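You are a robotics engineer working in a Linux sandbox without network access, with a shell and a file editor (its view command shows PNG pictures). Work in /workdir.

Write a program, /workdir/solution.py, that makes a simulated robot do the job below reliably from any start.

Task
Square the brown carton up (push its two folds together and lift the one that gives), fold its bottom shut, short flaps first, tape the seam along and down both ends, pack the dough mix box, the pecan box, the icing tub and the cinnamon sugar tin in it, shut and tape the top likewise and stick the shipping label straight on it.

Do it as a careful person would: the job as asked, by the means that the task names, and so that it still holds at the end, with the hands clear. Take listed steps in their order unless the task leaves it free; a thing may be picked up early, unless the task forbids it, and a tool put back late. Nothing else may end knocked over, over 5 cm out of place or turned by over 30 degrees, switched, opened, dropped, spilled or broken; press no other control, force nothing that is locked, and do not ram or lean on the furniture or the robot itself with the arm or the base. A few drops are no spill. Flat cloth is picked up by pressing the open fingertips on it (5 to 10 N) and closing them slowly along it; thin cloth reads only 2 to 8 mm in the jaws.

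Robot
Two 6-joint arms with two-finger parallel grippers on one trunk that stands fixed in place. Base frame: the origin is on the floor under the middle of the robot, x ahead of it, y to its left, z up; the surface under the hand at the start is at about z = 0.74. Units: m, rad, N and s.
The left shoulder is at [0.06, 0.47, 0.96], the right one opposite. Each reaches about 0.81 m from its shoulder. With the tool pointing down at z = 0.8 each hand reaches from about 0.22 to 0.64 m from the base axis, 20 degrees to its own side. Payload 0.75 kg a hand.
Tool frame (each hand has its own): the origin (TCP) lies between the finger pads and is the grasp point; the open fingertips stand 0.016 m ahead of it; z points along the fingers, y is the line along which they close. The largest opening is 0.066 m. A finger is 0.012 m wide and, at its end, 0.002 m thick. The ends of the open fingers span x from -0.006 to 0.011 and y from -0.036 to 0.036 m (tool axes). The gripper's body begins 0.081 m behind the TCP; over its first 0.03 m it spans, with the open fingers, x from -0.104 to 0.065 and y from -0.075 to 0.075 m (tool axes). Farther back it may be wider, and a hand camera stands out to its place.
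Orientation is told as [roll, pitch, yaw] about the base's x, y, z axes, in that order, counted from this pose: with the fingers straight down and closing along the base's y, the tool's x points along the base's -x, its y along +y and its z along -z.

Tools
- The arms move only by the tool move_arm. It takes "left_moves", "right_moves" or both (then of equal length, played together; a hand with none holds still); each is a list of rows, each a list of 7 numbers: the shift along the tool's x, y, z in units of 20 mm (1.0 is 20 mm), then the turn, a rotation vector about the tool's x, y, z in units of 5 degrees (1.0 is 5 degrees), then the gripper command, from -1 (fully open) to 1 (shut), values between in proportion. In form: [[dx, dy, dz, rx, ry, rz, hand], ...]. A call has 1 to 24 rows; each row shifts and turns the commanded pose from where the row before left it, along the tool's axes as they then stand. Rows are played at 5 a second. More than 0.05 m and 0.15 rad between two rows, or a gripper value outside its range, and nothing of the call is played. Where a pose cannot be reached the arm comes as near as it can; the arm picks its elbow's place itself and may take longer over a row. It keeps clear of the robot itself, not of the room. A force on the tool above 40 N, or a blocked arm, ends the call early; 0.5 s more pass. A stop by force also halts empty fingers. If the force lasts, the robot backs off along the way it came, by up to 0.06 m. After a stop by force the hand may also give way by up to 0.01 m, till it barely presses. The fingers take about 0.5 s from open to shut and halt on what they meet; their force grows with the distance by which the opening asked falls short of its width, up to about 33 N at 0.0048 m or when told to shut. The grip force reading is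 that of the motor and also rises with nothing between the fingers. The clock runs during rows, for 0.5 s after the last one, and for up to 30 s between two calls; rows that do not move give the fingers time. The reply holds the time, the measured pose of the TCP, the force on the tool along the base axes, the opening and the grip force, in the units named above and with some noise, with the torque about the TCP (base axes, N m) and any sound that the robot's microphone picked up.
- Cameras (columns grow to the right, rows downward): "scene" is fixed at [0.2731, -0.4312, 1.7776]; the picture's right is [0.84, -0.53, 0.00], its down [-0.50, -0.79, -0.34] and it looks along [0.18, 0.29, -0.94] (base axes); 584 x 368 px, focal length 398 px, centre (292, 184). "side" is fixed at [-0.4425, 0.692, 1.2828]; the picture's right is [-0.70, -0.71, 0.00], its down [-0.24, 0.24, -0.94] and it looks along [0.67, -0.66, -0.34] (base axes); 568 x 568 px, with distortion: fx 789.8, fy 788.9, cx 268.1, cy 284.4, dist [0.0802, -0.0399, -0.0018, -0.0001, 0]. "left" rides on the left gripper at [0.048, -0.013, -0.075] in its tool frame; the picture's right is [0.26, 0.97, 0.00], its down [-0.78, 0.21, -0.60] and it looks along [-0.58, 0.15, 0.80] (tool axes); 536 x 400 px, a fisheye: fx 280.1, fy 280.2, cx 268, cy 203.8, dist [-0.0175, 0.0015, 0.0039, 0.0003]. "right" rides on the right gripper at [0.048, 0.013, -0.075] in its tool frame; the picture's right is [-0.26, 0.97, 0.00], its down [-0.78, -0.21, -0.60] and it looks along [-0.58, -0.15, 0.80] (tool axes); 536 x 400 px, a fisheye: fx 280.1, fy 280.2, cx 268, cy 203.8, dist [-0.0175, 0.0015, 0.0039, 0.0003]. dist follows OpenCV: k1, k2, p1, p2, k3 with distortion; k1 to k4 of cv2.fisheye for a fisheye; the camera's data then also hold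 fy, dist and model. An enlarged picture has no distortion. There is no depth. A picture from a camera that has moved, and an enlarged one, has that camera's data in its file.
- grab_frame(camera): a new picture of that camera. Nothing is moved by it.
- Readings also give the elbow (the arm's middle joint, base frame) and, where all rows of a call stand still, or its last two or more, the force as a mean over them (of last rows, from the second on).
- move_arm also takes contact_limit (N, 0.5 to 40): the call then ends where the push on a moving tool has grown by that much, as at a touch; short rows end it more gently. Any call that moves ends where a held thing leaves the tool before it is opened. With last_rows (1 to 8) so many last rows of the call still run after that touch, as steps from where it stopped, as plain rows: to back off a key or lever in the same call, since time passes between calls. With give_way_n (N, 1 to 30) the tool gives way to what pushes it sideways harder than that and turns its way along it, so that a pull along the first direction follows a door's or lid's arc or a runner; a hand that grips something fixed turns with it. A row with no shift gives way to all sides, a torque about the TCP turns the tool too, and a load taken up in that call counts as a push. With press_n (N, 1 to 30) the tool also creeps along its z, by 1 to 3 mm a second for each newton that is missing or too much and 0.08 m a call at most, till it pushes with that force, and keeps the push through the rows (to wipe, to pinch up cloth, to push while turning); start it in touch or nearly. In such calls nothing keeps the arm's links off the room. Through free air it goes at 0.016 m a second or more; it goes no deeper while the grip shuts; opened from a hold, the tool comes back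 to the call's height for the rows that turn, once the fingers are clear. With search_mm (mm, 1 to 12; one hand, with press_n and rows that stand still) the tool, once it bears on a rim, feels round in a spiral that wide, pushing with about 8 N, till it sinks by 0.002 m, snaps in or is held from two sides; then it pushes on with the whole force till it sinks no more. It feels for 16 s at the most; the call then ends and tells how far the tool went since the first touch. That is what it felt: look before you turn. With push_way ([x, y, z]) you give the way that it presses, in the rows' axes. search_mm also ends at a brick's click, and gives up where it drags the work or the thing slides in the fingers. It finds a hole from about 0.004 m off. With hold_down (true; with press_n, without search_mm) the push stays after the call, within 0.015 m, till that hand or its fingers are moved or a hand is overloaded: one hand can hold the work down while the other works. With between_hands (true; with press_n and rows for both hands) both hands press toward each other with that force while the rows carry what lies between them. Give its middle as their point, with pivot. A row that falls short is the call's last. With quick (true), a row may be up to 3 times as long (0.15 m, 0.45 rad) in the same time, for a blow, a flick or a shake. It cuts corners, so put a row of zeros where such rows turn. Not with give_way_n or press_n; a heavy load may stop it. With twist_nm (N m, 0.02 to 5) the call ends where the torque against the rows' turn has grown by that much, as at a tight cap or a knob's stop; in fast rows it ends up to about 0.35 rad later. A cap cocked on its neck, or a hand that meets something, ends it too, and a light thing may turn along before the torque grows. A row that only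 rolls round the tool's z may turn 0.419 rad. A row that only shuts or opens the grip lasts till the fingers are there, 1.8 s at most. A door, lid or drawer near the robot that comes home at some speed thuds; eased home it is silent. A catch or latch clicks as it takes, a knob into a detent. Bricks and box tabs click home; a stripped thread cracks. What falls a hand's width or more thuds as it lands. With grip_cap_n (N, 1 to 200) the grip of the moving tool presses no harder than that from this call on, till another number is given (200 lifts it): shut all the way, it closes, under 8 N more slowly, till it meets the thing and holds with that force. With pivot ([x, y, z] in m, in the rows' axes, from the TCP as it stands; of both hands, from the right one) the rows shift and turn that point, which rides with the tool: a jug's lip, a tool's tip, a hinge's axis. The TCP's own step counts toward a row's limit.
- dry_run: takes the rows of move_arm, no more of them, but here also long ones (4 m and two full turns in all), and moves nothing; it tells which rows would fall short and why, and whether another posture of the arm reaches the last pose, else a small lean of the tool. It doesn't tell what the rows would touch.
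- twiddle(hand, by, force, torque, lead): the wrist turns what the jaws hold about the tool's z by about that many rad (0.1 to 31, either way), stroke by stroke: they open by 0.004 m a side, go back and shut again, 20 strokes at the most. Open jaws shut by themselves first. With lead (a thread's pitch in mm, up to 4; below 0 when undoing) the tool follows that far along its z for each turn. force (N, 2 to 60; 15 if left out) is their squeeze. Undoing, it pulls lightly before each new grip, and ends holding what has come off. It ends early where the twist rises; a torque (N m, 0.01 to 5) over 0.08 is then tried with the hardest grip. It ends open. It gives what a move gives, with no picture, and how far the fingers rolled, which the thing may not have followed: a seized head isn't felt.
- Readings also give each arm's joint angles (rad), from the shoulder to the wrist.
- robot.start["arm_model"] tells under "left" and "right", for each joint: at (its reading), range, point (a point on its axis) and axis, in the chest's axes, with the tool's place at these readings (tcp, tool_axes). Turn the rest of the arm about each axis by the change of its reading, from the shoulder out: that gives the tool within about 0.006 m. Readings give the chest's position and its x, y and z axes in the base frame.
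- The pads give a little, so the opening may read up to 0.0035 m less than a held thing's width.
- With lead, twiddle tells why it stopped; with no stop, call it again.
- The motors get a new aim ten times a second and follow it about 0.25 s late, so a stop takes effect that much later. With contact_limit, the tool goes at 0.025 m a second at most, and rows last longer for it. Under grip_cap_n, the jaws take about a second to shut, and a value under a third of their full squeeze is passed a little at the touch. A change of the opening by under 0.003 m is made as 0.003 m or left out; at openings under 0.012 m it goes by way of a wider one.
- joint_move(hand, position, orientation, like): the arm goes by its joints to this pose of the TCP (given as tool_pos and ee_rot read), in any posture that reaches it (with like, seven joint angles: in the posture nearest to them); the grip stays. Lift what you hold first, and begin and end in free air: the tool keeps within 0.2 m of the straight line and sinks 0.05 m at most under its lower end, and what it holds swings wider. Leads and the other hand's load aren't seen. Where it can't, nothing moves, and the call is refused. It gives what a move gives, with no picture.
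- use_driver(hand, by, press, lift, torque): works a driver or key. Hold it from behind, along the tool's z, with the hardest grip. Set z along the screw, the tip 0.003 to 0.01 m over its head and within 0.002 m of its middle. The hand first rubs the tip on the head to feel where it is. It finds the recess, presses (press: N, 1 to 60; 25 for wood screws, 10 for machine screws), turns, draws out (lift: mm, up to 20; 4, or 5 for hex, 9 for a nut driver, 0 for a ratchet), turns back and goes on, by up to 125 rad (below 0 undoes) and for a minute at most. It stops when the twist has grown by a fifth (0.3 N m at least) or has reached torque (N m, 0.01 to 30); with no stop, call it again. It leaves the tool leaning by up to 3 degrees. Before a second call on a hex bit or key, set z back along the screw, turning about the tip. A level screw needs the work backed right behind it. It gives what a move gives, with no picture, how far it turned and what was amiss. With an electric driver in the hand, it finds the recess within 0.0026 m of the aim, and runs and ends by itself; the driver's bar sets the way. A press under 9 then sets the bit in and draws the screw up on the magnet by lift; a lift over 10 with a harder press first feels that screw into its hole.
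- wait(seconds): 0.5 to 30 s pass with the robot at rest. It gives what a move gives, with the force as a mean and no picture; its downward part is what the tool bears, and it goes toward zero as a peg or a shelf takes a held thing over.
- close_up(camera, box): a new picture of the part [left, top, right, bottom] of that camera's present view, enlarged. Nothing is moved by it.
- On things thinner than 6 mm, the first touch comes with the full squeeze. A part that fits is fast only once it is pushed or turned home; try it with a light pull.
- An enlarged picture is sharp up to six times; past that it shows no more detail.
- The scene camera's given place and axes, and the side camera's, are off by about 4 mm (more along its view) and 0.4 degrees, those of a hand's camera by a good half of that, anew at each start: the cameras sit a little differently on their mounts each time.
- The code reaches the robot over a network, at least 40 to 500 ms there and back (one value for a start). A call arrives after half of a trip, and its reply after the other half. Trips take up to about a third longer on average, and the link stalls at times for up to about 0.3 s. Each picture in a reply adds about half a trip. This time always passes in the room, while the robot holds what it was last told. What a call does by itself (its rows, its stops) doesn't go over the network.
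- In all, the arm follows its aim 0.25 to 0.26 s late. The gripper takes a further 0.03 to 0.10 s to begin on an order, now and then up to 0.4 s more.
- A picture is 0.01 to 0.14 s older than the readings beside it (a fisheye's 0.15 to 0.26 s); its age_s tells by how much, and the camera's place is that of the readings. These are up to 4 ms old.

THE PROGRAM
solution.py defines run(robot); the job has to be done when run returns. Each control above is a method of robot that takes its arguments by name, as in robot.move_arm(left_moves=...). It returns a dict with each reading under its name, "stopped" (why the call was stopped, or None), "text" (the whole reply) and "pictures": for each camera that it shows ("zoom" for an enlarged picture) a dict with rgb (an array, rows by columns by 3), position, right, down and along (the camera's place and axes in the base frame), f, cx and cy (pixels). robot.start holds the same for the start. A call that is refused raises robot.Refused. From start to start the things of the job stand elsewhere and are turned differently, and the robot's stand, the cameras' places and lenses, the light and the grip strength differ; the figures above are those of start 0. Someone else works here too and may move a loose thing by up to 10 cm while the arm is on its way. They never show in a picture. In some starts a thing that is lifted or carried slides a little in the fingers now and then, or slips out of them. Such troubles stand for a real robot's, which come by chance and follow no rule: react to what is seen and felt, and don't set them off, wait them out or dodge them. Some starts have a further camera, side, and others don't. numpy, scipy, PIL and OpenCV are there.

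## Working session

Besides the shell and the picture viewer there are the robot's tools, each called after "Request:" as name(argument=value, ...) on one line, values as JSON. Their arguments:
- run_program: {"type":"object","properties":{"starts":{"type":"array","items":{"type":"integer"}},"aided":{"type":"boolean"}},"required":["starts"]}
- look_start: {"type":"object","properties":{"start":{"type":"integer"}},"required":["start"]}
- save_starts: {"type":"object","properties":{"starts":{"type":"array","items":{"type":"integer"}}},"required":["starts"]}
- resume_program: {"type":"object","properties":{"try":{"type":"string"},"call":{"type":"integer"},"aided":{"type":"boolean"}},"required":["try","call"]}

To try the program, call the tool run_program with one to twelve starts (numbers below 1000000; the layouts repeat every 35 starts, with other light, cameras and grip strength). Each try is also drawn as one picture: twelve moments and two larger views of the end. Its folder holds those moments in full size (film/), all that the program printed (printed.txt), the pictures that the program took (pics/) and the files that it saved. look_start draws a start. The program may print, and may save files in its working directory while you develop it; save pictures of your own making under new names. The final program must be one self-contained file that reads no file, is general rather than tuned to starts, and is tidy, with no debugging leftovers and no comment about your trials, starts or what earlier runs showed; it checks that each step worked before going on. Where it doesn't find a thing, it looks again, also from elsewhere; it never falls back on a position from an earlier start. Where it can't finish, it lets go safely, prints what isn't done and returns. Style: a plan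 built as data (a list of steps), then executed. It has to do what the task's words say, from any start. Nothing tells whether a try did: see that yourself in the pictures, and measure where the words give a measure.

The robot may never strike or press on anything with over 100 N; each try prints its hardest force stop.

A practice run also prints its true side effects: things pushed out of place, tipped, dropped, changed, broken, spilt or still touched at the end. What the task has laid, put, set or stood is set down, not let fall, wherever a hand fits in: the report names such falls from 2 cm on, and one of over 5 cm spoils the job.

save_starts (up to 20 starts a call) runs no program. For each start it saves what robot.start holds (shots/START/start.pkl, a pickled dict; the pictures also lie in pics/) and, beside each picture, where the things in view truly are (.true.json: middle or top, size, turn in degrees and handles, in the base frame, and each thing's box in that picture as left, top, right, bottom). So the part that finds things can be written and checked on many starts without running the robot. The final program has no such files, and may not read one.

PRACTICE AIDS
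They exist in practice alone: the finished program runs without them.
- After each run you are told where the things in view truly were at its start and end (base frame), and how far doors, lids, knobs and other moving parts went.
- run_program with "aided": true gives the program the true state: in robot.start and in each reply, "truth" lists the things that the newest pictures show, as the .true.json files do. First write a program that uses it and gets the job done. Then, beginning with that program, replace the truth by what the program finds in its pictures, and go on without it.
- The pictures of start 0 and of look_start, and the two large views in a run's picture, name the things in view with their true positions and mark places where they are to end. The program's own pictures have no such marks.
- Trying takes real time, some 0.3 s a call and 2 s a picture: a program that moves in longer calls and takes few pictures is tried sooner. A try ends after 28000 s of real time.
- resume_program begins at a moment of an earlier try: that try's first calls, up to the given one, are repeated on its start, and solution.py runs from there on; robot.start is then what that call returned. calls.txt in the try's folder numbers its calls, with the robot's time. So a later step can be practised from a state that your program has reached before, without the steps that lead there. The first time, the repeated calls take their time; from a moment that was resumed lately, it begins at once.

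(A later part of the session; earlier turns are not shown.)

```bash
cd /workdir && cat src/a_geom.py src/b_arms.py
```

```text
import contextlib
import copy
import itertools

import numpy as np
import cv2
from scipy.spatial.transform import Rotation
from scipy.spatial.distance import cdist

DEG = np.pi / 180
UP = np.array([0.0, 0.0, 1.0])
JOINTS = [0, 1, 3, 4, 5, 6]
TOOL_DOWN = np.diag([-1.0, 1.0, -1.0])


def vec(*a):
    return np.array(a, float)


def unit(v):
    v = np.asarray(v, float)
    return v / np.linalg.norm(v)


def turn(axis, degrees):
    return Rotation.from_rotvec(unit(axis) * degrees * DEG).as_matrix()


def rotvec(R):
    return Rotation.from_matrix(R).as_rotvec()


def rotmat(v):
    return Rotation.from_rotvec(v).as_matrix()


def frame(z, y=None, x=None):
    """Tool axes with the fingers along z, and y (or x) as near the given direction as may be."""
    z = unit(z)
    if y is not None:
        y = unit(y - z * np.dot(y, z))
        x = np.cross(y, z)
    else:
        x = unit(x - z * np.dot(x, z))
        y = np.cross(z, x)
    return np.column_stack([x, y, z])


def heading(degrees):
    return vec(np.cos(degrees * DEG), np.sin(degrees * DEG), 0)


def bearing(v):
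    return np.arctan2(v[1], v[0]) / DEG


def leaning(toward, degrees):
    """The direction of fingers that point down while the wrist leans toward a side."""
    return -UP * np.cos(degrees * DEG) - toward * np.sin(degrees * DEG)


def choices(*axes):
    """All combinations of values, each led by its cost; an axis lists its values in the order of preference."""
    return [(0.06 * sum(picks), *(axis[k] for axis, k in zip(axes, picks)))
            for picks in itertools.product(*(range(len(axis)) for axis in axes))]


class Chain:
    """Closed-form kinematics of one arm, with its sizes taken from the robot's arm model."""

    def __init__(self, model, chest):
        at, limits = np.array(model['at'])[JOINTS], np.array(model['range'])[JOINTS]
        points, axes = np.array(model['point'])[JOINTS] + chest, np.array(model['axis'])[JOINTS]
        self.shoulder, elbow, wrist = points[1], points[2], points[4]
        self.upper = np.linalg.norm(elbow - self.shoulder)
        self.fore = np.linalg.norm(wrist - elbow)
        self.palm = np.linalg.norm(np.array(model['tcp']) + chest - wrist)
        self.crook = np.arccos((elbow - self.shoulder)[2] / self.upper) * np.sign(
            np.dot(elbow - self.shoulder, np.cross(axes[1], UP))) - at[1]
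        self.sign = np.sign(vec(axes[0][2], 1, 1, np.dot(axes[3], wrist - elbow), 1,
                                np.dot(axes[5], model['tool_axes'][2])))
        self.low, self.high = limits.T
        self.offset = np.zeros(6)

    def shifted(self, offset):
        """The same arm with joints that truly stand so far from their readings."""
        chain = copy.copy(self)
        chain.offset = offset
        return chain

    def forward(self, q):
        """Tool position and axes, wrist and elbow for (an array of) joint angles."""
        a = (q + self.offset) * self.sign

        def link(pitch):
            return np.stack([np.cos(a[..., 0]) * np.sin(pitch), np.sin(a[..., 0]) * np.sin(pitch), np.cos(pitch)], -1)

        elbow = self.shoulder + self.upper * link(a[..., 1] + self.crook)
        wrist = elbow + self.fore * link(a[..., 1] + a[..., 2])
        R = (Rotation.from_euler('ZY', np.stack([a[..., 0], a[..., 1] + a[..., 2]], -1))
             * Rotation.from_euler('ZYZ', a[..., 3:])).as_matrix()
        return wrist + self.palm * R[..., 2], R, wrist, elbow

    def inverse(self, p, R, flipped=False):
        """Joint angles for (arrays of) poses, and the room they leave to the ends of the reach and the joints."""
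        p, R = np.asarray(p, float), np.asarray(R, float)
        w = p - self.palm * R[..., 2] - self.shoulder
        out, span = np.hypot(w[..., 0], w[..., 1]), np.linalg.norm(w, axis=-1)
        knee = np.arccos(np.clip((span ** 2 - self.upper ** 2 - self.fore ** 2) / (2 * self.upper * self.fore), -1, 1))
        lean = np.arctan2(out, w[..., 2]) - np.arctan2(self.fore * np.sin(knee), self.upper + self.fore * np.cos(knee))
        head = np.arctan2(w[..., 1], w[..., 0])
        M = np.swapaxes(Rotation.from_euler('ZY', np.stack([head, lean + knee], -1)).as_matrix(), -1, -2) @ R
        s = -1.0 if flipped else 1.0
        q = self.sign * np.stack([head, lean - self.crook, knee + self.crook,
                                  np.arctan2(s * M[..., 1, 2], s * M[..., 0, 2]),
                                  s * np.arccos(np.clip(M[..., 2, 2], -1, 1)),
                                  np.arctan2(s * M[..., 2, 1], -s * M[..., 2, 0])], -1) - self.offset
        room = np.minimum(q - self.low, self.high - q).min(-1)
        return q, np.minimum(room, 15 * (self.upper + self.fore - span))

    def torques(self, q, force, point):
        """The joint torques that exert a force at a point given in the tool's frame."""
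        p, R, _, _ = self.forward(q + 1e-5 * np.eye(7, 6, -1))
        work = (p + R @ point) @ force
        return (work[1:] - work[0]) / 1e-5

    def nearest(self, p, R, near):
        """The joint angles for one pose that lie nearest to given ones."""
        return min((self.inverse(p, R, f) for f in (False, True)), key=lambda s: np.abs(s[0] - near).sum())


class View:
    """A picture with its camera."""

    def __init__(self, pic):
        self.rgb = np.asarray(pic['rgb'], np.uint8) if 'rgb' in pic else None
        self.p = np.array(pic['position'], float)
        u, _, vt = np.linalg.svd(np.column_stack([pic['right'], pic['down'], pic['along']]))
        self.R = u @ vt
        self.f = vec(pic['f'], pic.get('fy', pic['f']))
        self.c = vec(pic['cx'], pic['cy'])
        self.fish = pic.get('model') == 'fisheye'
        self.k = np.array(pic.get('dist', [0] * 5), float)

    def placed(self, p, R):
        view = copy.copy(self)
        view.p, view.R = p, R
        return view

    def bend(self, a):
        k = self.k
        return a * (1 + k[0] * a ** 2 + k[1] * a ** 4 + k[2] * a ** 6 + k[3] * a ** 8)

    def project(self, P):
        c = (np.asarray(P, float) - self.p) @ self.R
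        if self.fish:
            r = np.hypot(c[..., 0], c[..., 1]) + 1e-12
            xy = c[..., :2] * (self.bend(np.minimum(np.arctan2(r, c[..., 2]), 1.7)) / r)[..., None]
        else:
            xy = c[..., :2] / np.maximum(c[..., 2:], 1e-6)
            r2 = (xy ** 2).sum(-1, keepdims=True)
            xy = xy * (1 + self.k[0] * r2 + self.k[1] * r2 ** 2)
        return xy * self.f + self.c - 0.5

    def ray(self, uv):
        xy = (np.asarray(uv, float) + 0.5 - self.c) / self.f
        r = np.linalg.norm(xy, axis=-1, keepdims=True) + 1e-12
        a = r.copy()
        if self.fish:
            for _ in range(5):
                a = a * r / self.bend(a)
            c = np.concatenate([xy / r * np.sin(a), np.cos(a)], -1)
        else:
            for _ in range(5):
                a = r / (1 + self.k[0] * a ** 2 + self.k[1] * a ** 4)
            c = np.concatenate([xy / r * a, np.ones_like(a)], -1)
        return (c / np.linalg.norm(c, axis=-1, keepdims=True)) @ self.R.T

    def on_level(self, uv, z):
        d = self.ray(uv)
        return self.p + d * ((z - self.p[2]) / d[..., 2:])
class Unfinished(Exception):
    """A step could not be completed."""


OPEN, SHUT = -1.0, 1.0
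NO_PUSH, NO_LOAD = np.zeros(3), np.zeros((0, 4))
TIP = vec(0.004, 0, 0.016)
STIFFNESS = vec(68, 900, 900, 100, 400, 40)
MOST_GIVE = 0.068
STICTION = vec(2, 0, 7, 4, 4.5, 2.5) / 1000, vec(0, 27, 0, 0, 0, 0) / 1000
SAG = vec(0, 4, 7, 0, 0, 0) / 1000, vec(0, 30, 0, 0, 0, 0) / 1000


def jaw(width):
    """The gripper command for an opening."""
    return float(np.clip(1 - 2 * width / 0.066, -1, 1))


class Pose:
    """A wanted place and axes of a tool, with its grip (None: as it is) and the force it is to exert."""

    def __init__(self, p, R, grip=None, push=NO_PUSH):
        self.p, self.R, self.grip, self.push = np.array(p, float), np.array(R, float), grip, np.array(push, float)

    def but(self, shift=0.0, **changes):
        return Pose(**{**vars(self), 'p': self.p + shift, **changes})

    def toward(self, other, part):
        return Pose(self.p + (other.p - self.p) * part, self.R @ rotmat(rotvec(self.R.T @ other.R) * part),
                    self.grip if other.grip is None else other.grip, self.push + (other.push - self.push) * part)


def holding(point, R, grip=None, push=NO_PUSH, offset=TIP):
    """The pose that brings the fingertips, or another point given in the tool's frame, to a point of the room."""
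    return Pose(point - R @ offset, R, grip, push)


class Hand:
    """One arm: its readings, the pose it is meant to have, and the command that makes up for its soft joints."""

    def __init__(self, name, start):
        self.name, self.side = name, 1 if name == 'left' else -1
        self.carry()
        self.nominal = self.chain = Chain(start['arm_model'][name], np.array(start['chest position']))
        self.read(start)
        self.goal, self.goal_q = Pose(self.p, self.R, OPEN), self.q
        self.aim_p, self.aim_R = self.p, TOOL_DOWN
        self.way, self.trim = np.zeros(6), np.zeros(6)

    def carry(self, load=NO_LOAD, weight=0, point=(0, 0, 0)):
        """Tell what is held: balls that fill it, its weight and the point that does its work, in the tool's frame."""
        self.load, self.weight, self.point = load, weight, vec(*point)

    def lag(self):
        """How far the working point is behind its wanted place."""
        return self.goal.p - self.p + (self.goal.R - self.R) @ self.point

    def read(self, reply):
        n = self.name
        R = Rotation.from_euler('xyz', reply[n + '_ee_rot']).as_matrix() @ TOOL_DOWN
        self.q = self.nominal.nearest(reply[n + '_tool_pos'], R, np.array(reply[n + '_joint angles'])[JOINTS])[0]
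        self.p, self.R = self.chain.forward(self.q)[:2]
        self.force = np.array(reply[n + '_ft_force'])
        self.width = reply[n + '_gripper_width']

    def halted(self):
        self.aim_p, self.aim_R = self.nominal.forward(self.q)[:2]
        self.goal, self.goal_q = Pose(self.p, self.R, self.goal.grip), self.q

    def give(self, point, force):
        """How far beyond a point the soft first joint has to be sent, to exert a force there."""
        arm = (point - self.chain.shoulder) * (1, 1, 0)
        return np.linalg.norm(arm) * abs(np.cross(arm, force)[2]) / STIFFNESS[0]

    def command(self, pose, q):
        """The joint angles to ask for, so that the arm comes to rest in a pose."""
        change = q - self.goal_q
        self.way = np.clip(self.way + change / 0.002, -1, 1)
        self.trim = self.trim * np.exp(-np.abs(change).max() / 0.5)
        self.goal, self.goal_q = pose, q
        strain = self.chain.torques(q, pose.push / max(1, self.give(pose.p, pose.push) / MOST_GIVE), self.point)
        if self.weight:
            strain += self.chain.torques(q, self.weight * UP, self.load[:, :3].mean(0))
        strain /= STIFFNESS
        out = np.linalg.norm((pose.p - 0.15 * pose.R[:, 2] - self.chain.shoulder)[:2])
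        return q + (STICTION[0] + STICTION[1] * out) * self.way - SAG[0] - SAG[1] * out + self.trim + strain

    def row(self, pose):
        """The row of move_arm that leads on to a pose."""
        p, R, _, _ = self.nominal.forward(self.command(pose, self.chain.nearest(pose.p, pose.R, self.goal_q)[0]))
        shift, twist = self.aim_R.T @ (p - self.aim_p), rotvec(self.aim_R.T @ R)
        part = 1 / max(1, np.linalg.norm(shift) / 0.049, np.linalg.norm(twist) / 0.148)
        self.aim_p, self.aim_R = self.aim_p + self.aim_R @ shift * part, self.aim_R @ rotmat(twist * part)
        return [float(v) for v in (*shift * part / 0.02, *twist * part / (5 * DEG), pose.grip)]

    def correct(self):
        """Take the present lag of the joints into the next commands."""
        lag = self.goal_q - self.q
        self.way = np.where(np.abs(lag) > 0.002, np.sign(lag), self.way)
        self.trim = np.clip(self.trim + lag, -0.06, 0.06)


class Arms:
    """Moves the hands through poses given in the base frame."""

    def __init__(self, robot):
        self.robot = robot
        self.left, self.right = self.hands = Hand('left', robot.start), Hand('right', robot.start)
        self.reply, self.heard = robot.start, ''

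    def take(self, reply):
        self.reply = reply
        self.heard += ' '.join(line for line in reply['text'].split('\n') if line.startswith('heard'))
        for hand in self.hands:
            hand.read(reply)
        return reply['stopped'] or ('out of reach' if 'out of reach' in reply['text'] else None)

    def play(self, paths, **options):
        """Play equally long lists of poses, one pose a row. Returns why it was stopped, if it was."""
        for first in range(0, len(next(iter(paths.values()))), 24):
            rows = {hand.name + '_moves': [hand.row(pose) for pose in path[first:first + 24]]
                    for hand, path in paths.items()}
            stopped = self.take(self.robot.move_arm(**rows, **options))
            if stopped:
                for hand in self.hands:
                    hand.halted()
                return stopped
        return None

    def jump(self, hand, q):
        """Go to a posture by the joints. Tells whether the robot found a way."""
        before = copy.copy(hand)
        q = hand.command(Pose(*hand.chain.forward(q)[:2], hand.goal.grip), q)
        hand.aim_p, hand.aim_R, _, _ = hand.nominal.forward(q)
        angles = Rotation.from_matrix(hand.aim_R @ TOOL_DOWN.T).as_euler('xyz')
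        try:
            stopped = self.take(self.robot.joint_move(hand=hand.name, position=hand.aim_p.tolist(),
                                                      orientation=angles.tolist(), like=np.insert(q, 2, 0).tolist()))
        except self.robot.Refused:
            vars(hand).update(vars(before))
            return False
        if stopped:
            for each in self.hands:
                each.halted()
            raise Unfinished('the %s arm was stopped on its way: %s' % (hand.name, stopped))
        return True

    def move(self, left=None, right=None, step=0.03, spin=6.0, **options):
        """Go through waypoints on straight lines; both hands pass theirs together."""
        ways = {h: (w if isinstance(w, list) else [w]) for h, w in zip(self.hands, (left, right)) if w is not None}
        paths = {h: [h.goal] for h in ways}
        for k in range(max(len(w) for w in ways.values())):
            legs = {h: (paths[h][-1], w[min(k, len(w) - 1)]) for h, w in ways.items()}
            n = int(np.ceil(max(max(1, np.linalg.norm(b.p - a.p) / step, np.linalg.norm(b.push - a.push) / 4,
                                    np.linalg.norm(rotvec(a.R.T @ b.R)) / (spin * DEG)) for a, b in legs.values())))
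            for h, (a, b) in legs.items():
                paths[h] += [a.toward(b, i / n) for i in range(1, n + 1)]
        return self.play({h: path[1:] for h, path in paths.items()}, **options)

    def go(self, hand, way, **options):
        return self.move(**{hand.name: way}, **options)

    def settle(self, *hands, within=0.002):
        """Bring hands that are in free air onto their poses."""
        for _ in range(3):
            off = [h for h in hands if np.linalg.norm(h.lag()) > within]
            if not off:
                return
            for hand in off:
                hand.correct()
            self.play({h: [h.goal] for h in off})

    def feel(self, hand, way, most):
        """Creep along a direction till the hand comes no farther. Returns how far it got, or None."""
        give = (hand.chain.torques(hand.q, way, hand.point) ** 2 / STIFFNESS).sum()
        stride, margin = np.clip(8 * give, 0.0015, 0.004), np.clip(6 * give, 0.001, 0.0028)
        first, lag = hand.goal, []
        for gone in np.arange(stride, most + stride, stride):
            if self.go(hand, first.but(way * gone)):
                return (hand.p - first.p) @ way
            lag.append(hand.lag() @ way)
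            if lag[-1] - min(lag) > margin:
                gone -= lag[-1] - min(lag)
                self.go(hand, first.but(way * gone))
                return gone
        return None

    def grip(self, hand, value, **options):
        return self.play({hand: [hand.goal.but(grip=value)] * 2}, **options)

    def wait(self, seconds):
        self.take(self.robot.wait(seconds=seconds))
```

```bash
cd /workdir && cat src/c_room.py src/d_carton.py src/e3_eyes.py
```

```text
TABLE = 0.74
FINGER_BALLS = np.array([(0, 1, 15, 1), (9, 1, 15, 1), (-1, 4, 2, 4), (9, 4, 2, 4), (-4, 7, -12, 7), (9, 7, -12, 7),
                         (-8, 10, -28, 10), (10, 10, -28, 10), (-11, 13, -45, 13), (11, 13, -45, 13),
                         (-11, 13, -66, 13), (11, 13, -66, 13)]) / 1000
BODY_BALLS = np.array([(x, y, -90, 14) for x in (-17, 17) for y in (-62, -37, -12, 12, 37, 62)]
                      + [(52, 17, -82, 17), (-90, 0, -118, 28), (-55, 0, -120, 22)]
                      + [(0, 0, z, 38) for z in (-130, -165, -200)]) / 1000
CUBE = np.array(list(itertools.product((-1, 1), repeat=3)))
DRUM = np.array([heading(angle) + end * UP for angle in range(0, 360, 20) for end in (-1, 1)])
BRACKET, BODY = 6 + 13, 6 + len(BODY_BALLS)


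class Block:
    """A piece of the room: a box, or a drum that stands in that box."""

    def __init__(self, centre, size, R=np.eye(3), drum=False):
        self.centre, self.half, self.R, self.drum = np.array(centre, float), np.array(size, float) / 2, R, drum

    def moved(self, foot, facing):
        return Block(foot + turn(UP, facing) @ self.centre, 2 * self.half, turn(UP, facing) @ self.R, self.drum)

    def corners(self):
        return self.centre + ((DRUM if self.drum else CUBE) * self.half) @ self.R.T

    def distance(self, points):
        d = (points - self.centre) @ self.R
        if self.drum:
            d[..., 0], d[..., 1] = np.hypot(d[..., 0], d[..., 1]), 0
        d = np.abs(d) - self.half
        return np.linalg.norm(np.maximum(d, 0), axis=-1) + np.minimum(d.max(-1), 0)


def balls(hand, q, width):
    """Centres and radii of balls that fill the forearm, the hand's body, the fingers and the load, in this order."""
    p, R, wrist, elbow = hand.chain.forward(q)
    own = np.vstack([BODY_BALLS * vec(1, -hand.side, 1, 1), FINGER_BALLS, FINGER_BALLS * vec(1, -1, 1, 1), hand.load])
    spread = np.repeat((0, 0.5, -0.5, 0), (len(BODY_BALLS), len(FINGER_BALLS), len(FINGER_BALLS), len(hand.load)))
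    places = own[:, :3] + np.multiply.outer(np.multiply.outer(width, spread), (0, 1, 0))
    along = np.linspace(0.15, 1, 6)[:, None]
    centres = np.concatenate([wrist[..., None, :] + along * (elbow - wrist)[..., None, :],
                              p[..., None, :] + places @ np.swapaxes(R, -1, -2)], -2)
    return centres, np.concatenate([np.full(6, 0.04), own[:, 3]])


def route(free, start, goal, low, high, detour):
    """Postures that lead from start to goal by free straight legs, found by growing two trees."""
    chance = np.random.default_rng(detour)
    trees = [[start]], [[goal]]
    found = [start, goal] if not detour and free(start, goal) else None
    for k in range(1500):
        if found:
            break
        mine, others = trees[k % 2], trees[1 - k % 2]
        aim = np.clip(start + (goal - start) * chance.random() + chance.normal(0, 0.25 + k / 600, 6), low, high)
        base = min(mine, key=lambda way: np.abs(way[-1] - aim).sum())
        aim = base[-1] + (aim - base[-1]) * chance.uniform(0.3, 1)
        if abs(aim[4]) > 0.15 and free(base[-1], aim):
            mine.append(base + [aim])
            meet = min(others, key=lambda way: np.abs(way[-1] - aim).sum())
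            if free(aim, meet[-1]):
                found = (mine[-1] + meet[::-1])[::1 - 2 * (k % 2)]
    if not found:
        return None
    way, k = [], 0
    while k < len(found) - 1:
        k = next(j for j in range(len(found) - 1, k, -1) if j == k + 1 or not detour and free(found[k], found[j]))
        way.append(found[k])
    return way


class Way:
    """Poses of one hand that it can go through, with the choice that gave them, their joint angles and openings."""

    def __init__(self, hand, option, poses, q, widths, merit):
        self.hand, self.option, self.poses, self.q, self.widths, self.merit = hand, option, poses, q, widths, merit


class Mover(Arms):
    """Arms that know the room: they pick ways that they can follow, and travel around things."""

    def __init__(self, robot):
        super().__init__(robot)
        self.room = {'table': [Block((0.7, 0, TABLE - 0.1), (1.1, 3, 0.2))],
                     'stand': [Block((-0.13, 0, 0.73), (0.6, 1.5, 0.2))],
                     'mast': [Block((-0.2, 0, 1.3), (0.11, 0.11, 1), drum=True)]}
        self.refused = []

    def other(self, hand):
        return self.left if hand is self.right else self.right

    def gaps(self, hand, q, width, touch=(), ignore=()):
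        """The least gap to the room; the fingers and the load may meet what is to be touched."""
        centres, radii = balls(hand, q, width)
        base = Block(hand.chain.shoulder - 0.05 * UP, (0.16, 0.16, 0.24))
        bracket = np.linalg.norm(centres[..., :6, :] - centres[..., BRACKET:BRACKET + 1, :], axis=-1).min(-1)
        gaps = [(base.distance(centres[..., 6:, :]) - radii[6:]).min(-1), 2 * (bracket - 0.066)]
        for name, blocks in self.room.items():
            n = BODY if name in touch else None
            gaps += [(b.distance(centres[..., :n, :]) - radii[:n]).min(-1) for b in blocks if name not in ignore]
        return np.min(gaps, axis=0)

    def ways(self, hand, make, options, touch=(), ignore=(), width=0.0, gap=0.02):
        """The ways that the hand can follow, best first. Each option is a cost followed by arguments for make."""
        paths = [make(*option[1:]) for option in options]
        p, R = (np.array([[getattr(pose, k) for pose in path] for path in paths]) for k in 'pR')
        widths = np.maximum(width, 0.033 * (1 - np.array([[pose.grip for pose in path] for path in paths])))
        found = []
        for flipped in (False, True):
            q, room = hand.chain.inverse(p.reshape(-1, 3), R.reshape(-1, 3, 3), flipped)
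            q, room = q.reshape(len(paths), -1, 6), room.reshape(len(paths), -1)
            ease = np.minimum(room - 0.07, np.abs(q[..., 4]) - 0.2).min(1) / 0.2
            smooth = np.abs(np.diff(q, axis=1)).max((1, 2), initial=0) < 1.0
            for k in np.flatnonzero((ease > 0) & smooth):
                clear = self.gaps(hand, q[k], widths[k], touch, ignore).min() / gap
                cost = options[k][0] + 0.02 * np.abs(q[k, 0] - hand.q).max() + 0.3 * flipped
                cost += sum(np.abs(q[k, 0] - posture).max() < 0.2 for posture in self.refused)
                if clear > 0:
                    merit = min(ease[k], 1) + min(clear, 1) - cost
                    found.append(Way(hand, options[k][1:], paths[k], q[k], widths[k], merit))
        return sorted(found, key=lambda way: -way.merit)

    def choose(self, hand, make, options, **rules):
        found = self.ways(hand, make, options, **rules)
        if not found:
            raise Unfinished('the %s hand has no free way within its reach' % hand.name)
        return found[0]

    def pair(self, lefts, rights):
        """The best two ways that the hands can go side by side."""
        def merit(ways):
            (a, ra), (b, rb) = (balls(way.hand, way.q, way.widths) for way in ways)
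            apart = (np.linalg.norm(a[:, :, None] - b[:, None], axis=-1) - ra[:, None] - rb).min()
            return ways[0].merit + ways[1].merit + min(apart / 0.015, 2) if apart > 0 else -np.inf

        best = max(itertools.product(lefts[:8], rights[:8]), key=merit, default=None)
        if best is None or merit(best) == -np.inf:
            raise Unfinished('the hands have no free way side by side')
        return best

    def legs(self, hand, goal, ignore, detour):
        """Postures that lead to a goal, clear of the room and of the other arm."""
        other = self.other(hand)
        there, sizes = balls(other, other.q, other.width)

        def gaps(q):
            centres, radii = balls(hand, q, hand.width)
            apart = np.linalg.norm(centres[..., None, :] - there, axis=-1) - radii[:, None] - sizes
            return np.minimum(self.gaps(hand, q, hand.width, ignore=ignore), apart.min((-1, -2)) - 0.01)

        ends = np.array([hand.q, goal])
        at_ends = gaps(ends) - 0.004

        def free(a, b):
            q = np.linspace(a, b, 3 + int(np.abs(b - a) @ vec(20, 20, 15, 8, 8, 6)))
            needed = (at_ends + 0.04 * np.abs(q[:, None] - ends)[..., :3].max(-1)).min(-1)
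            return np.all(gaps(q) > np.minimum(needed, 0.035))

        way = route(free, hand.q, goal, hand.chain.low + 0.1, hand.chain.high - 0.1, detour)
        if way is None:
            raise Unfinished('the %s arm finds no free route' % hand.name)
        strides = (1 + detour) * vec(0.6, 0.6, 0.6, 0.3, 0.3, 0.2)
        stops = [q for a, b in zip([hand.q] + way, way) for q in np.linspace(a, b, 2 + int(np.abs(b - a) @ strides))[1:]]
        return [q for q in stops[:-1] if abs(q[4]) > 0.12] + stops[-1:]

    def travel(self, hand, goal, ignore=()):
        """Go to a posture by the joints; where the robot refuses a leg, take another route."""
        for detour in range(5):
            if all(self.jump(hand, q) for q in self.legs(hand, goal, ignore, detour)):
                return
        self.refused.append(goal)
        raise Unfinished('the %s arm refuses every route' % hand.name)

    def enter(self, *ways):
        """Take up the first pose of each way."""
        for way in ways:
            if way.poses[0].grip != way.hand.goal.grip:
                self.grip(way.hand, way.poses[0].grip)
            self.travel(way.hand, way.q[0])


HALF_LONG, HALF_WIDE, WALL, FLAP = 0.122, 0.087, 0.111, 0.085
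LEFT, RIGHT, FAR, NEAR = SIDES = (1, 0), (-1, 0), (0, 1), (0, -1)


def folds(angle):
    """The four folds of the carton's cross-section, from the middle of a long wall: along this wall, and away from it."""
    rise = 0.17 * vec(-np.cos(angle * DEG), np.sin(angle * DEG))
    return np.array([(0.12, 0), (-0.12, 0), rise - (0.12, 0), rise + (0.12, 0)])


class Sleeve:
    """The lying carton: the middle of its lower wall, its heading, the angle it is opened to, and its far flaps' length."""

    RADIUS = 0.33

    def __init__(self, centre, facing, angle, beyond=FLAP):
        self.c, self.facing, self.angle, self.beyond = vec(*centre[:2], TABLE), facing, angle, beyond
        self.v, self.u = heading(facing), heading(facing + 90)

    def at(self, along, up=0.0, across=0.0):
        return self.c + along * self.u + up * UP + across * self.v

    def middle(self):
        return self.at(-0.04, 0.05)

    def outer_folds(self, across):
        """A point on the left and one on the right fold of the flat carton."""
        return np.array([self.at(0.12, 0, across), self.at(-0.29, 0, across)])

    def moved(self, shift, turned=0, pivot=0):
        """The carton turned about a place along its lower wall, and shifted to the right."""
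        return Sleeve(self.at(pivot) - (pivot + shift) * heading(self.facing + turned + 90), self.facing + turned, self.angle, self.beyond)

    def near(self, other):
        return abs(self.facing - other.facing) < 4 and np.all(np.abs((self.c - other.c) @ np.array([self.u, self.v]).T) < (0.007, 0.012))

    def walls(self):
        corners = [self.at(along, up + 0.004, (self.beyond - FLAP) / 2) for along, up in folds(self.angle)]
        blocks = []
        for a, b in zip(corners, corners[1:] + corners[:1]):
            along = unit(b - a)
            normal = np.cross(self.v, along)
            blocks.append(Block((a + b) / 2 + 0.002 * normal, (WALL + FLAP + self.beyond, np.linalg.norm(b - a), 0.004),
                                np.column_stack([self.v, along, normal])))
        return blocks

    def flaps(self):
        return []


class Carton:
    """The standing carton: the middle of its upper rim, its heading and the angles of its upper flaps (90 is shut)."""

    RADIUS = 0.28

    def __init__(self, centre, facing, angles=(0, 0, 0, 0)):
        self.c, self.facing, self.angles = np.array(centre, float), facing, dict(zip(SIDES, angles))
        self.v, self.u = heading(facing), heading(facing + 90)
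        self.R = np.column_stack([self.v, self.u, UP])

    def at(self, along, across=0.0, up=0.0):
        return self.c + along * self.u + across * self.v + up * UP

    def middle(self):
        return self.at(0, 0, -0.03)

    def near(self, other):
        return abs(self.facing - other.facing) < 5 and np.linalg.norm(self.c - other.c) < 0.012

    def tipped(self):
        """The shut carton, once it is laid on its far wall."""
        return Sleeve(self.at(0, 0.053), self.facing, 90, 0)

    def out(self, side):
        return side[0] * self.u + side[1] * self.v

    def flap(self, side, angle):
        """The middle of a flap's hinge, the direction from there to its edge, and its outer normal."""
        out, cos, sin = self.out(side), np.cos(angle * DEG), np.sin(angle * DEG)
        hinge = self.at(side[0] * HALF_LONG, side[1] * HALF_WIDE, -0.004 * abs(side[0]))
        return hinge, UP * cos - out * sin, out * cos + UP * sin

    def on(self, side, angle, radius, off=0.002):
        hinge, along, normal = self.flap(side, angle)
        return hinge + radius * along + off * normal

    def walls(self):
        height = self.c[2] - TABLE
        floor = [Block(self.at(0, 0, 0.002 - height), (0.17, 0.24, 0.004), self.R)] * int(height < WALL + FLAP / 2)
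        return floor + [Block(self.at(a * HALF_LONG, b * HALF_WIDE, -height / 2),
                              (0.178 if a else 0.004, 0.248 if b else 0.004, height), self.R) for a, b in SIDES]

    def flaps(self):
        blocks = []
        for side, angle in self.angles.items():
            hinge, along, normal = self.flap(side, angle)
            blocks.append(Block(hinge + FLAP / 2 * along, (FLAP, 0.162 if side[0] else 0.24, 0.004),
                                np.column_stack([along, np.cross(normal, along), normal])))
        return blocks


BOARD, DECK = TABLE + 0.005, 0.833
LENS, GAZE = vec(0.048, 0, -0.075), vec(-0.27, 0, 0.96)
SURVEY_SPOTS = (0.43, -0.3), (0.43, 0.12), (0.75, -0.1)


class Thing:
    """A rigid thing: its size, where it may be, the blocks that fill it, and the colours and blocks that it is known by."""

    def __init__(self, name, size, colours, grounds, blocks=None, shown=None, signs=(), headings=(-30, 0, 30)):
        self.name, self.size, self.colours, self.grounds = name, vec(*size), colours, grounds
        self.signs, self.headings = signs, headings
        self.round = size[0] == size[1]
        self.blocks = blocks or [Block(size[2] / 2 * UP, size, drum=self.round)]
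        self.shown = shown or self.blocks


class Good(Thing):
    """A thing to be packed, with its weight, its waiting place on the robot's deck and its berth in the carton."""

    def __init__(self, name, size, colour, weight, waiting, berth, shown=None):
        grounds = (BOARD, ((0.2, 0.6), (-0.1, 0.48))), (DECK, ((-0.12, 0.17), (-0.2, 0.2)))
        super().__init__(name, size, (colour,), grounds, shown=shown, headings=(0,) if size[0] == size[1] else (-60, 0, 60))
        self.weight, self.waiting, self.berth = weight, vec(*waiting, DECK), berth


GOODS = (Good('dough mix box', (0.11, 0.052, 0.068), 'yellow', 2, (0.09, -0.06), (-0.045, -0.037)),
         Good('pecan box', (0.09, 0.046, 0.052), 'green', 1, (-0.04, 0.06), (0.05, 0.04)),
         Good('icing tub', (0.054, 0.054, 0.058), 'blue', 1, (0.09, 0.06), (0.058, -0.037),
              [Block(0.054 * UP, (0.055, 0.055, 0.008), drum=True)]),
         Good('cinnamon sugar tin', (0.046, 0.046, 0.07), 'red', 1, (-0.04, -0.06), (-0.055, 0.04)))
FLAT = Thing('carton', (0.281, 0.41, 0.012), ('card',), [(TABLE, ((0.25, 0.65), (-0.5, 0.05)))],
             [Block(0.006 * UP, (0.281, 0.402, 0.011)), Block(0.006 * UP, (WALL, 0.411, 0.011))])
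FEEDER = Thing('label feeder', (0.118, 0.12, 0.075), ('black',), [(TABLE, ((0.42, 0.75), (-0.12, 0.35)))],
               [Block(0.0375 * UP, (0.118, 0.12, 0.075)), Block((-0.026, 0, 0.075), (0.114, 0.076, 0))], signs=(1, -1))
GUN_BLOCKS = [Block((0.0365, 0.008, 0.029), (0.11, 0.11, 0.05), drum=True), Block((-0.087, -0.017, 0.029), (0.132, 0.02, 0.034)),
              Block((0.125, -0.04, 0.029), (0.07, 0.05, 0.058))]
GUN = Thing('tape gun', (0.31, 0.13, 0.058), ('orange', 'red'), [(TABLE, ((0.3, 0.7), (-0.85, -0.3)))], GUN_BLOCKS, GUN_BLOCKS[:2])


def around(point, radius):
    return [(value - radius, value + radius) for value in point[:2]]


def locate(thing, views, level, region):
    """The foot and the heading of a thing on a level within x and y limits, or None where the pictures don't show it."""
    rough = spot(views, thing.colours, level + 0.8 * thing.size[2], 0.58 * thing.size[:2].min(), 0.032 * (-1 in thing.signs), region)
    reach = np.linalg.norm(thing.size)
    crops = [Crop(view, evidence(view, thing.colours), rough, 0.8 * reach) for view in views]
    steps = 0.08 * reach, 0.08 * reach, 10 * (not thing.round)
    x, seen, gainsaid, _ = fit(crops, laid(thing.shown, level), [(*rough[:2], a) for a in thing.headings], steps, thing.signs)
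    if seen < 0.6 or gainsaid > 0.25: log('  ', thing.name, x, '%.2f %.2f' % (seen, gainsaid))
    return (vec(*x[:2], level), x[2]) if seen > 0.3 and gainsaid < 0.42 else None


def fit_sleeve(crops, prior):
    def sleeve(x, y, facing, angle):
        return Sleeve((x, y), facing, np.clip(angle, 1, 140), prior.beyond)

    guesses = [(*prior.at(along)[:2], prior.facing, angle) for along in (0, -0.06, 0.06) for angle in (90, 45, 5)]
    x, *shares = fit(crops, lambda *x: [wall.corners() for wall in sleeve(*x).walls()], guesses, (0.02, 0.02, 8, 10))
    return sleeve(*x), *shares


def fit_carton(crops, prior):
    def carton(x, y, facing, *angles):
        return Carton((x, y, prior.c[2]), facing, np.clip(angles, -90, 95))

    def shape(shear, *numbers):
        box = carton(*numbers)
        skew = np.eye(3) + np.tan(shear * DEG) * np.outer(box.v, box.u)
        return [(block.corners() - box.c) @ skew + box.c for block in box.walls() + box.flaps()]

    guesses = [(0, *prior.c[:2], prior.facing + turned, *prior.angles.values()) for turned in (0, -20, 20)]
    guesses.append((0, *prior.c[:2], prior.facing, 30, 30, 30, 30))
    x, *shares = fit(crops, shape, guesses, (4, 0.02, 0.02, 8, 16, 16, 16, 16), pull=vec(8, 0, 0, 0, 8, 8, 8, 8))
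    return carton(*x[1:]), *shares


class Eyes:
    """Finds the things of the job, and keeps the arms' picture of the room up to date."""

    def __init__(self, arms):
        self.arms, self.room, self.cameras = arms, arms.room, Cameras(arms)
        self.places, self.edge, self.labelled = {}, None, False

    def park(self, *hands):
        for hand in hands:
            self.arms.travel(hand, PARK)

    def survey(self):
        """Look at the table from several postures, learn how far hands and cameras are from their readings, and take stock."""
        arms, cameras = self.arms, self.cameras
        self.room['unknown'] = [Block((0.45, 0, 0.79), (0.7, 1.6, 0.12)), Block((0.8, 0, 0.95), (0.36, 1.6, 0.6))]
        self.park(*arms.hands)
        shots = [cameras.shoot('scene', vec(x, y, TABLE), 0.2) for x, y in SURVEY_SPOTS]
        for hand in arms.hands:
            for q in SURVEY:
                arms.travel(hand, q)
                shots.append(cameras.shoot(hand.name))
            self.park(hand)
        shots.append(cameras.shoot('right'))
        self.shots = shots
        if not cameras.calibrate(shots):
            raise Unfinished('the pictures do not agree with each other')
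        views = [cameras.develop(shot) for shot in shots]
        grid, pale = votes(views, ('pale', 'card'), TABLE, ((0.15, 0.45), (-0.6, 0.4)))
        self.edge = grid[0, 3 + np.argmax(pale.mean(0)[6:] - pale.mean(0)[:-6]), 0]
        self.furnish()
        for thing in (FLAT, GUN, FEEDER, *GOODS):
            self.find(thing, arms.right if thing in (FLAT, GUN) else arms.left, *thing.grounds, views=views)
        del self.room['unknown']

    def furnish(self):
        """Put the table into the room, and keep the arms from its far part, where the leaflet stands."""
        self.room['table'] = [Block((self.edge + 0.5, 0, TABLE - 0.1), (1.02, 3, 0.2))]
        self.room['leaflet'] = [Block((self.edge + 0.62, 0, 0.85), (0.4, 1.6, 0.9), turn(vec(0, 1, 0), 20))]

    def peek(self, hand, point, distance, sides):
        """A picture of a point by a hand's camera, from the first of some sides that the arm can look from."""
        def path(side, lean, more):
            R = frame(leaning(heading(side), lean), x=heading(side))
            return [holding(point, R, OPEN, offset=LENS + (distance + more) * GAZE)]

        self.arms.enter(self.arms.choose(hand, path, choices(sides, (35, 50, 20, 65), (0, 0.05, -0.05)), gap=0.04))
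        return self.cameras.look(hand.name)

    def find(self, thing, hand, *grounds, views=None):
        """Locate a thing on the first of some grounds that shows it; where none does, a hand looks from elsewhere."""
        for side in (None, 180, 180 - 50 * hand.side, 180 + 50 * hand.side):
            for level, region in grounds:
                middle, radius = vec(*np.mean(region, axis=1), level), np.ptp(region, axis=1).max() / 2 + thing.size.max() / 2
                try:
                    near = self.cameras.look(hand.name) if side is None and not views else side and self.peek(
                        hand, middle, 0.32, (side, side + 25, side - 25, 90 * hand.side))
                except Unfinished:
                    continue
                found = locate(thing, [near, self.cameras.look('scene', middle, radius)] if near else views, level, region)
                if found:
                    return self.note(thing, *found)
        raise Unfinished('the %s is not to be seen' % thing.name)

    def note(self, thing, foot, facing):
        self.places[thing.name] = foot, facing
        self.room[thing.name] = [block.moved(foot, facing) for block in thing.blocks]
        return foot, facing

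    def again(self, thing, hand):
        """Locate a thing where it was last seen, or else anywhere that it may have got to."""
        foot = self.places[thing.name][0]
        return self.find(thing, hand, (foot[2], around(foot, 0.12)), *thing.grounds)

    def watch(self, point, radius, free):
        """Pictures of a point from above and by both hands; those that are free look from their own sides."""
        self.park(*free)
        views = [self.cameras.look('scene', point, radius)]
        for hand in self.arms.hands:
            if hand in free and not len(hand.load):
                with contextlib.suppress(Unfinished):
                    views.append(self.peek(hand, point, 0.46, hand.side * vec(130, 115, 145)))
            elif np.linalg.norm(hand.p + hand.R @ LENS - point) > 0.24 and not len(hand.load):
                views.append(self.cameras.look(hand.name))
        crops = [Crop(view, evidence(view, ('card', 'orange')), point, 1.1 * radius) for view in views]
        for crop in crops:
            crop.values[(crop.ground[..., 1] > 0.2) & (crop.values > 0)] = 0
        return crops, views

    def carton(self, free, *priors):
        """The carton seen anew, lying or standing, as the one of some earlier states that suits the pictures best."""
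        crops, views = self.watch(np.mean([prior.middle() for prior in priors], axis=0), max(prior.RADIUS for prior in priors), free)
        fits = [(fit_sleeve if isinstance(prior, Sleeve) else fit_carton)(crops, prior) for prior in priors]
        found, seen, gainsaid, missed = min(fits, key=lambda result: 2 * result[2] + result[3])
        for f in fits: keep(type(f[0]).__name__, views, np.r_[f[0].c[:2], f[0].facing, f[0].angle if isinstance(f[0], Sleeve) else list(f[0].angles.values())], *f[1:])
        if any(not hand.weight for hand in free) and (seen < 0.4 or gainsaid > (0.3 if self.labelled else 0.12) or missed > 0.36):
            raise Unfinished('the carton is not to be seen as it should be')
        return found

    def taped(self, box):
        """Whether tape lies all along the seam."""
        view = self.cameras.look('scene', box.c, 0.17)
        grid = np.array([[box.at(along, across, 0.004) for across in np.linspace(-0.01, 0.01, 9)] for along in np.linspace(-0.11, 0.11, 23)])
        orange = cv2.remap(view.masks['orange'].astype(np.float32), view.project(grid).astype(np.float32), None, cv2.INTER_LINEAR)
        log('   seam', ''.join('%d' % (9 * v) for v in orange.mean(1)))
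        return np.mean(orange.mean(1) > 0.5) > 0.9

    def label(self, edge, facing, droop):
        """The middle of the label's near end and its heading, as it lies on the carton or droops over it; None if it isn't there."""
        def shape(x, y, facing, droop):
            ahead, aside = heading(facing), 0.039 * heading(facing + 90)
            bends = np.cumsum([vec(x, y, edge[2])] + [0.0385 * leaning(-ahead, 90 - part * droop) for part in (0.75, 1, 1.1)], axis=0)
            return [np.array([a - aside, a + aside, b - aside, b + aside]) for a, b in zip(bends, bends[1:])]

        middle = np.concatenate(shape(*edge[:2], facing, droop)).mean(0)
        view = self.cameras.look('scene', middle, 0.15)
        white = view.masks['pale'].astype(np.float32) - (view.masks['card'] | view.masks['orange'])
        x, seen, gainsaid, _ = fit([Crop(view, white, middle, 0.1)], shape, [(*edge[:2], facing, droop)], (0.008, 0.008, 6, droop / 5))
        keep('label', [view], x, seen, gainsaid)
        return (vec(*x[:2], edge[2]), x[2]) if seen > 0.5 and gainsaid < 0.1 else None
```

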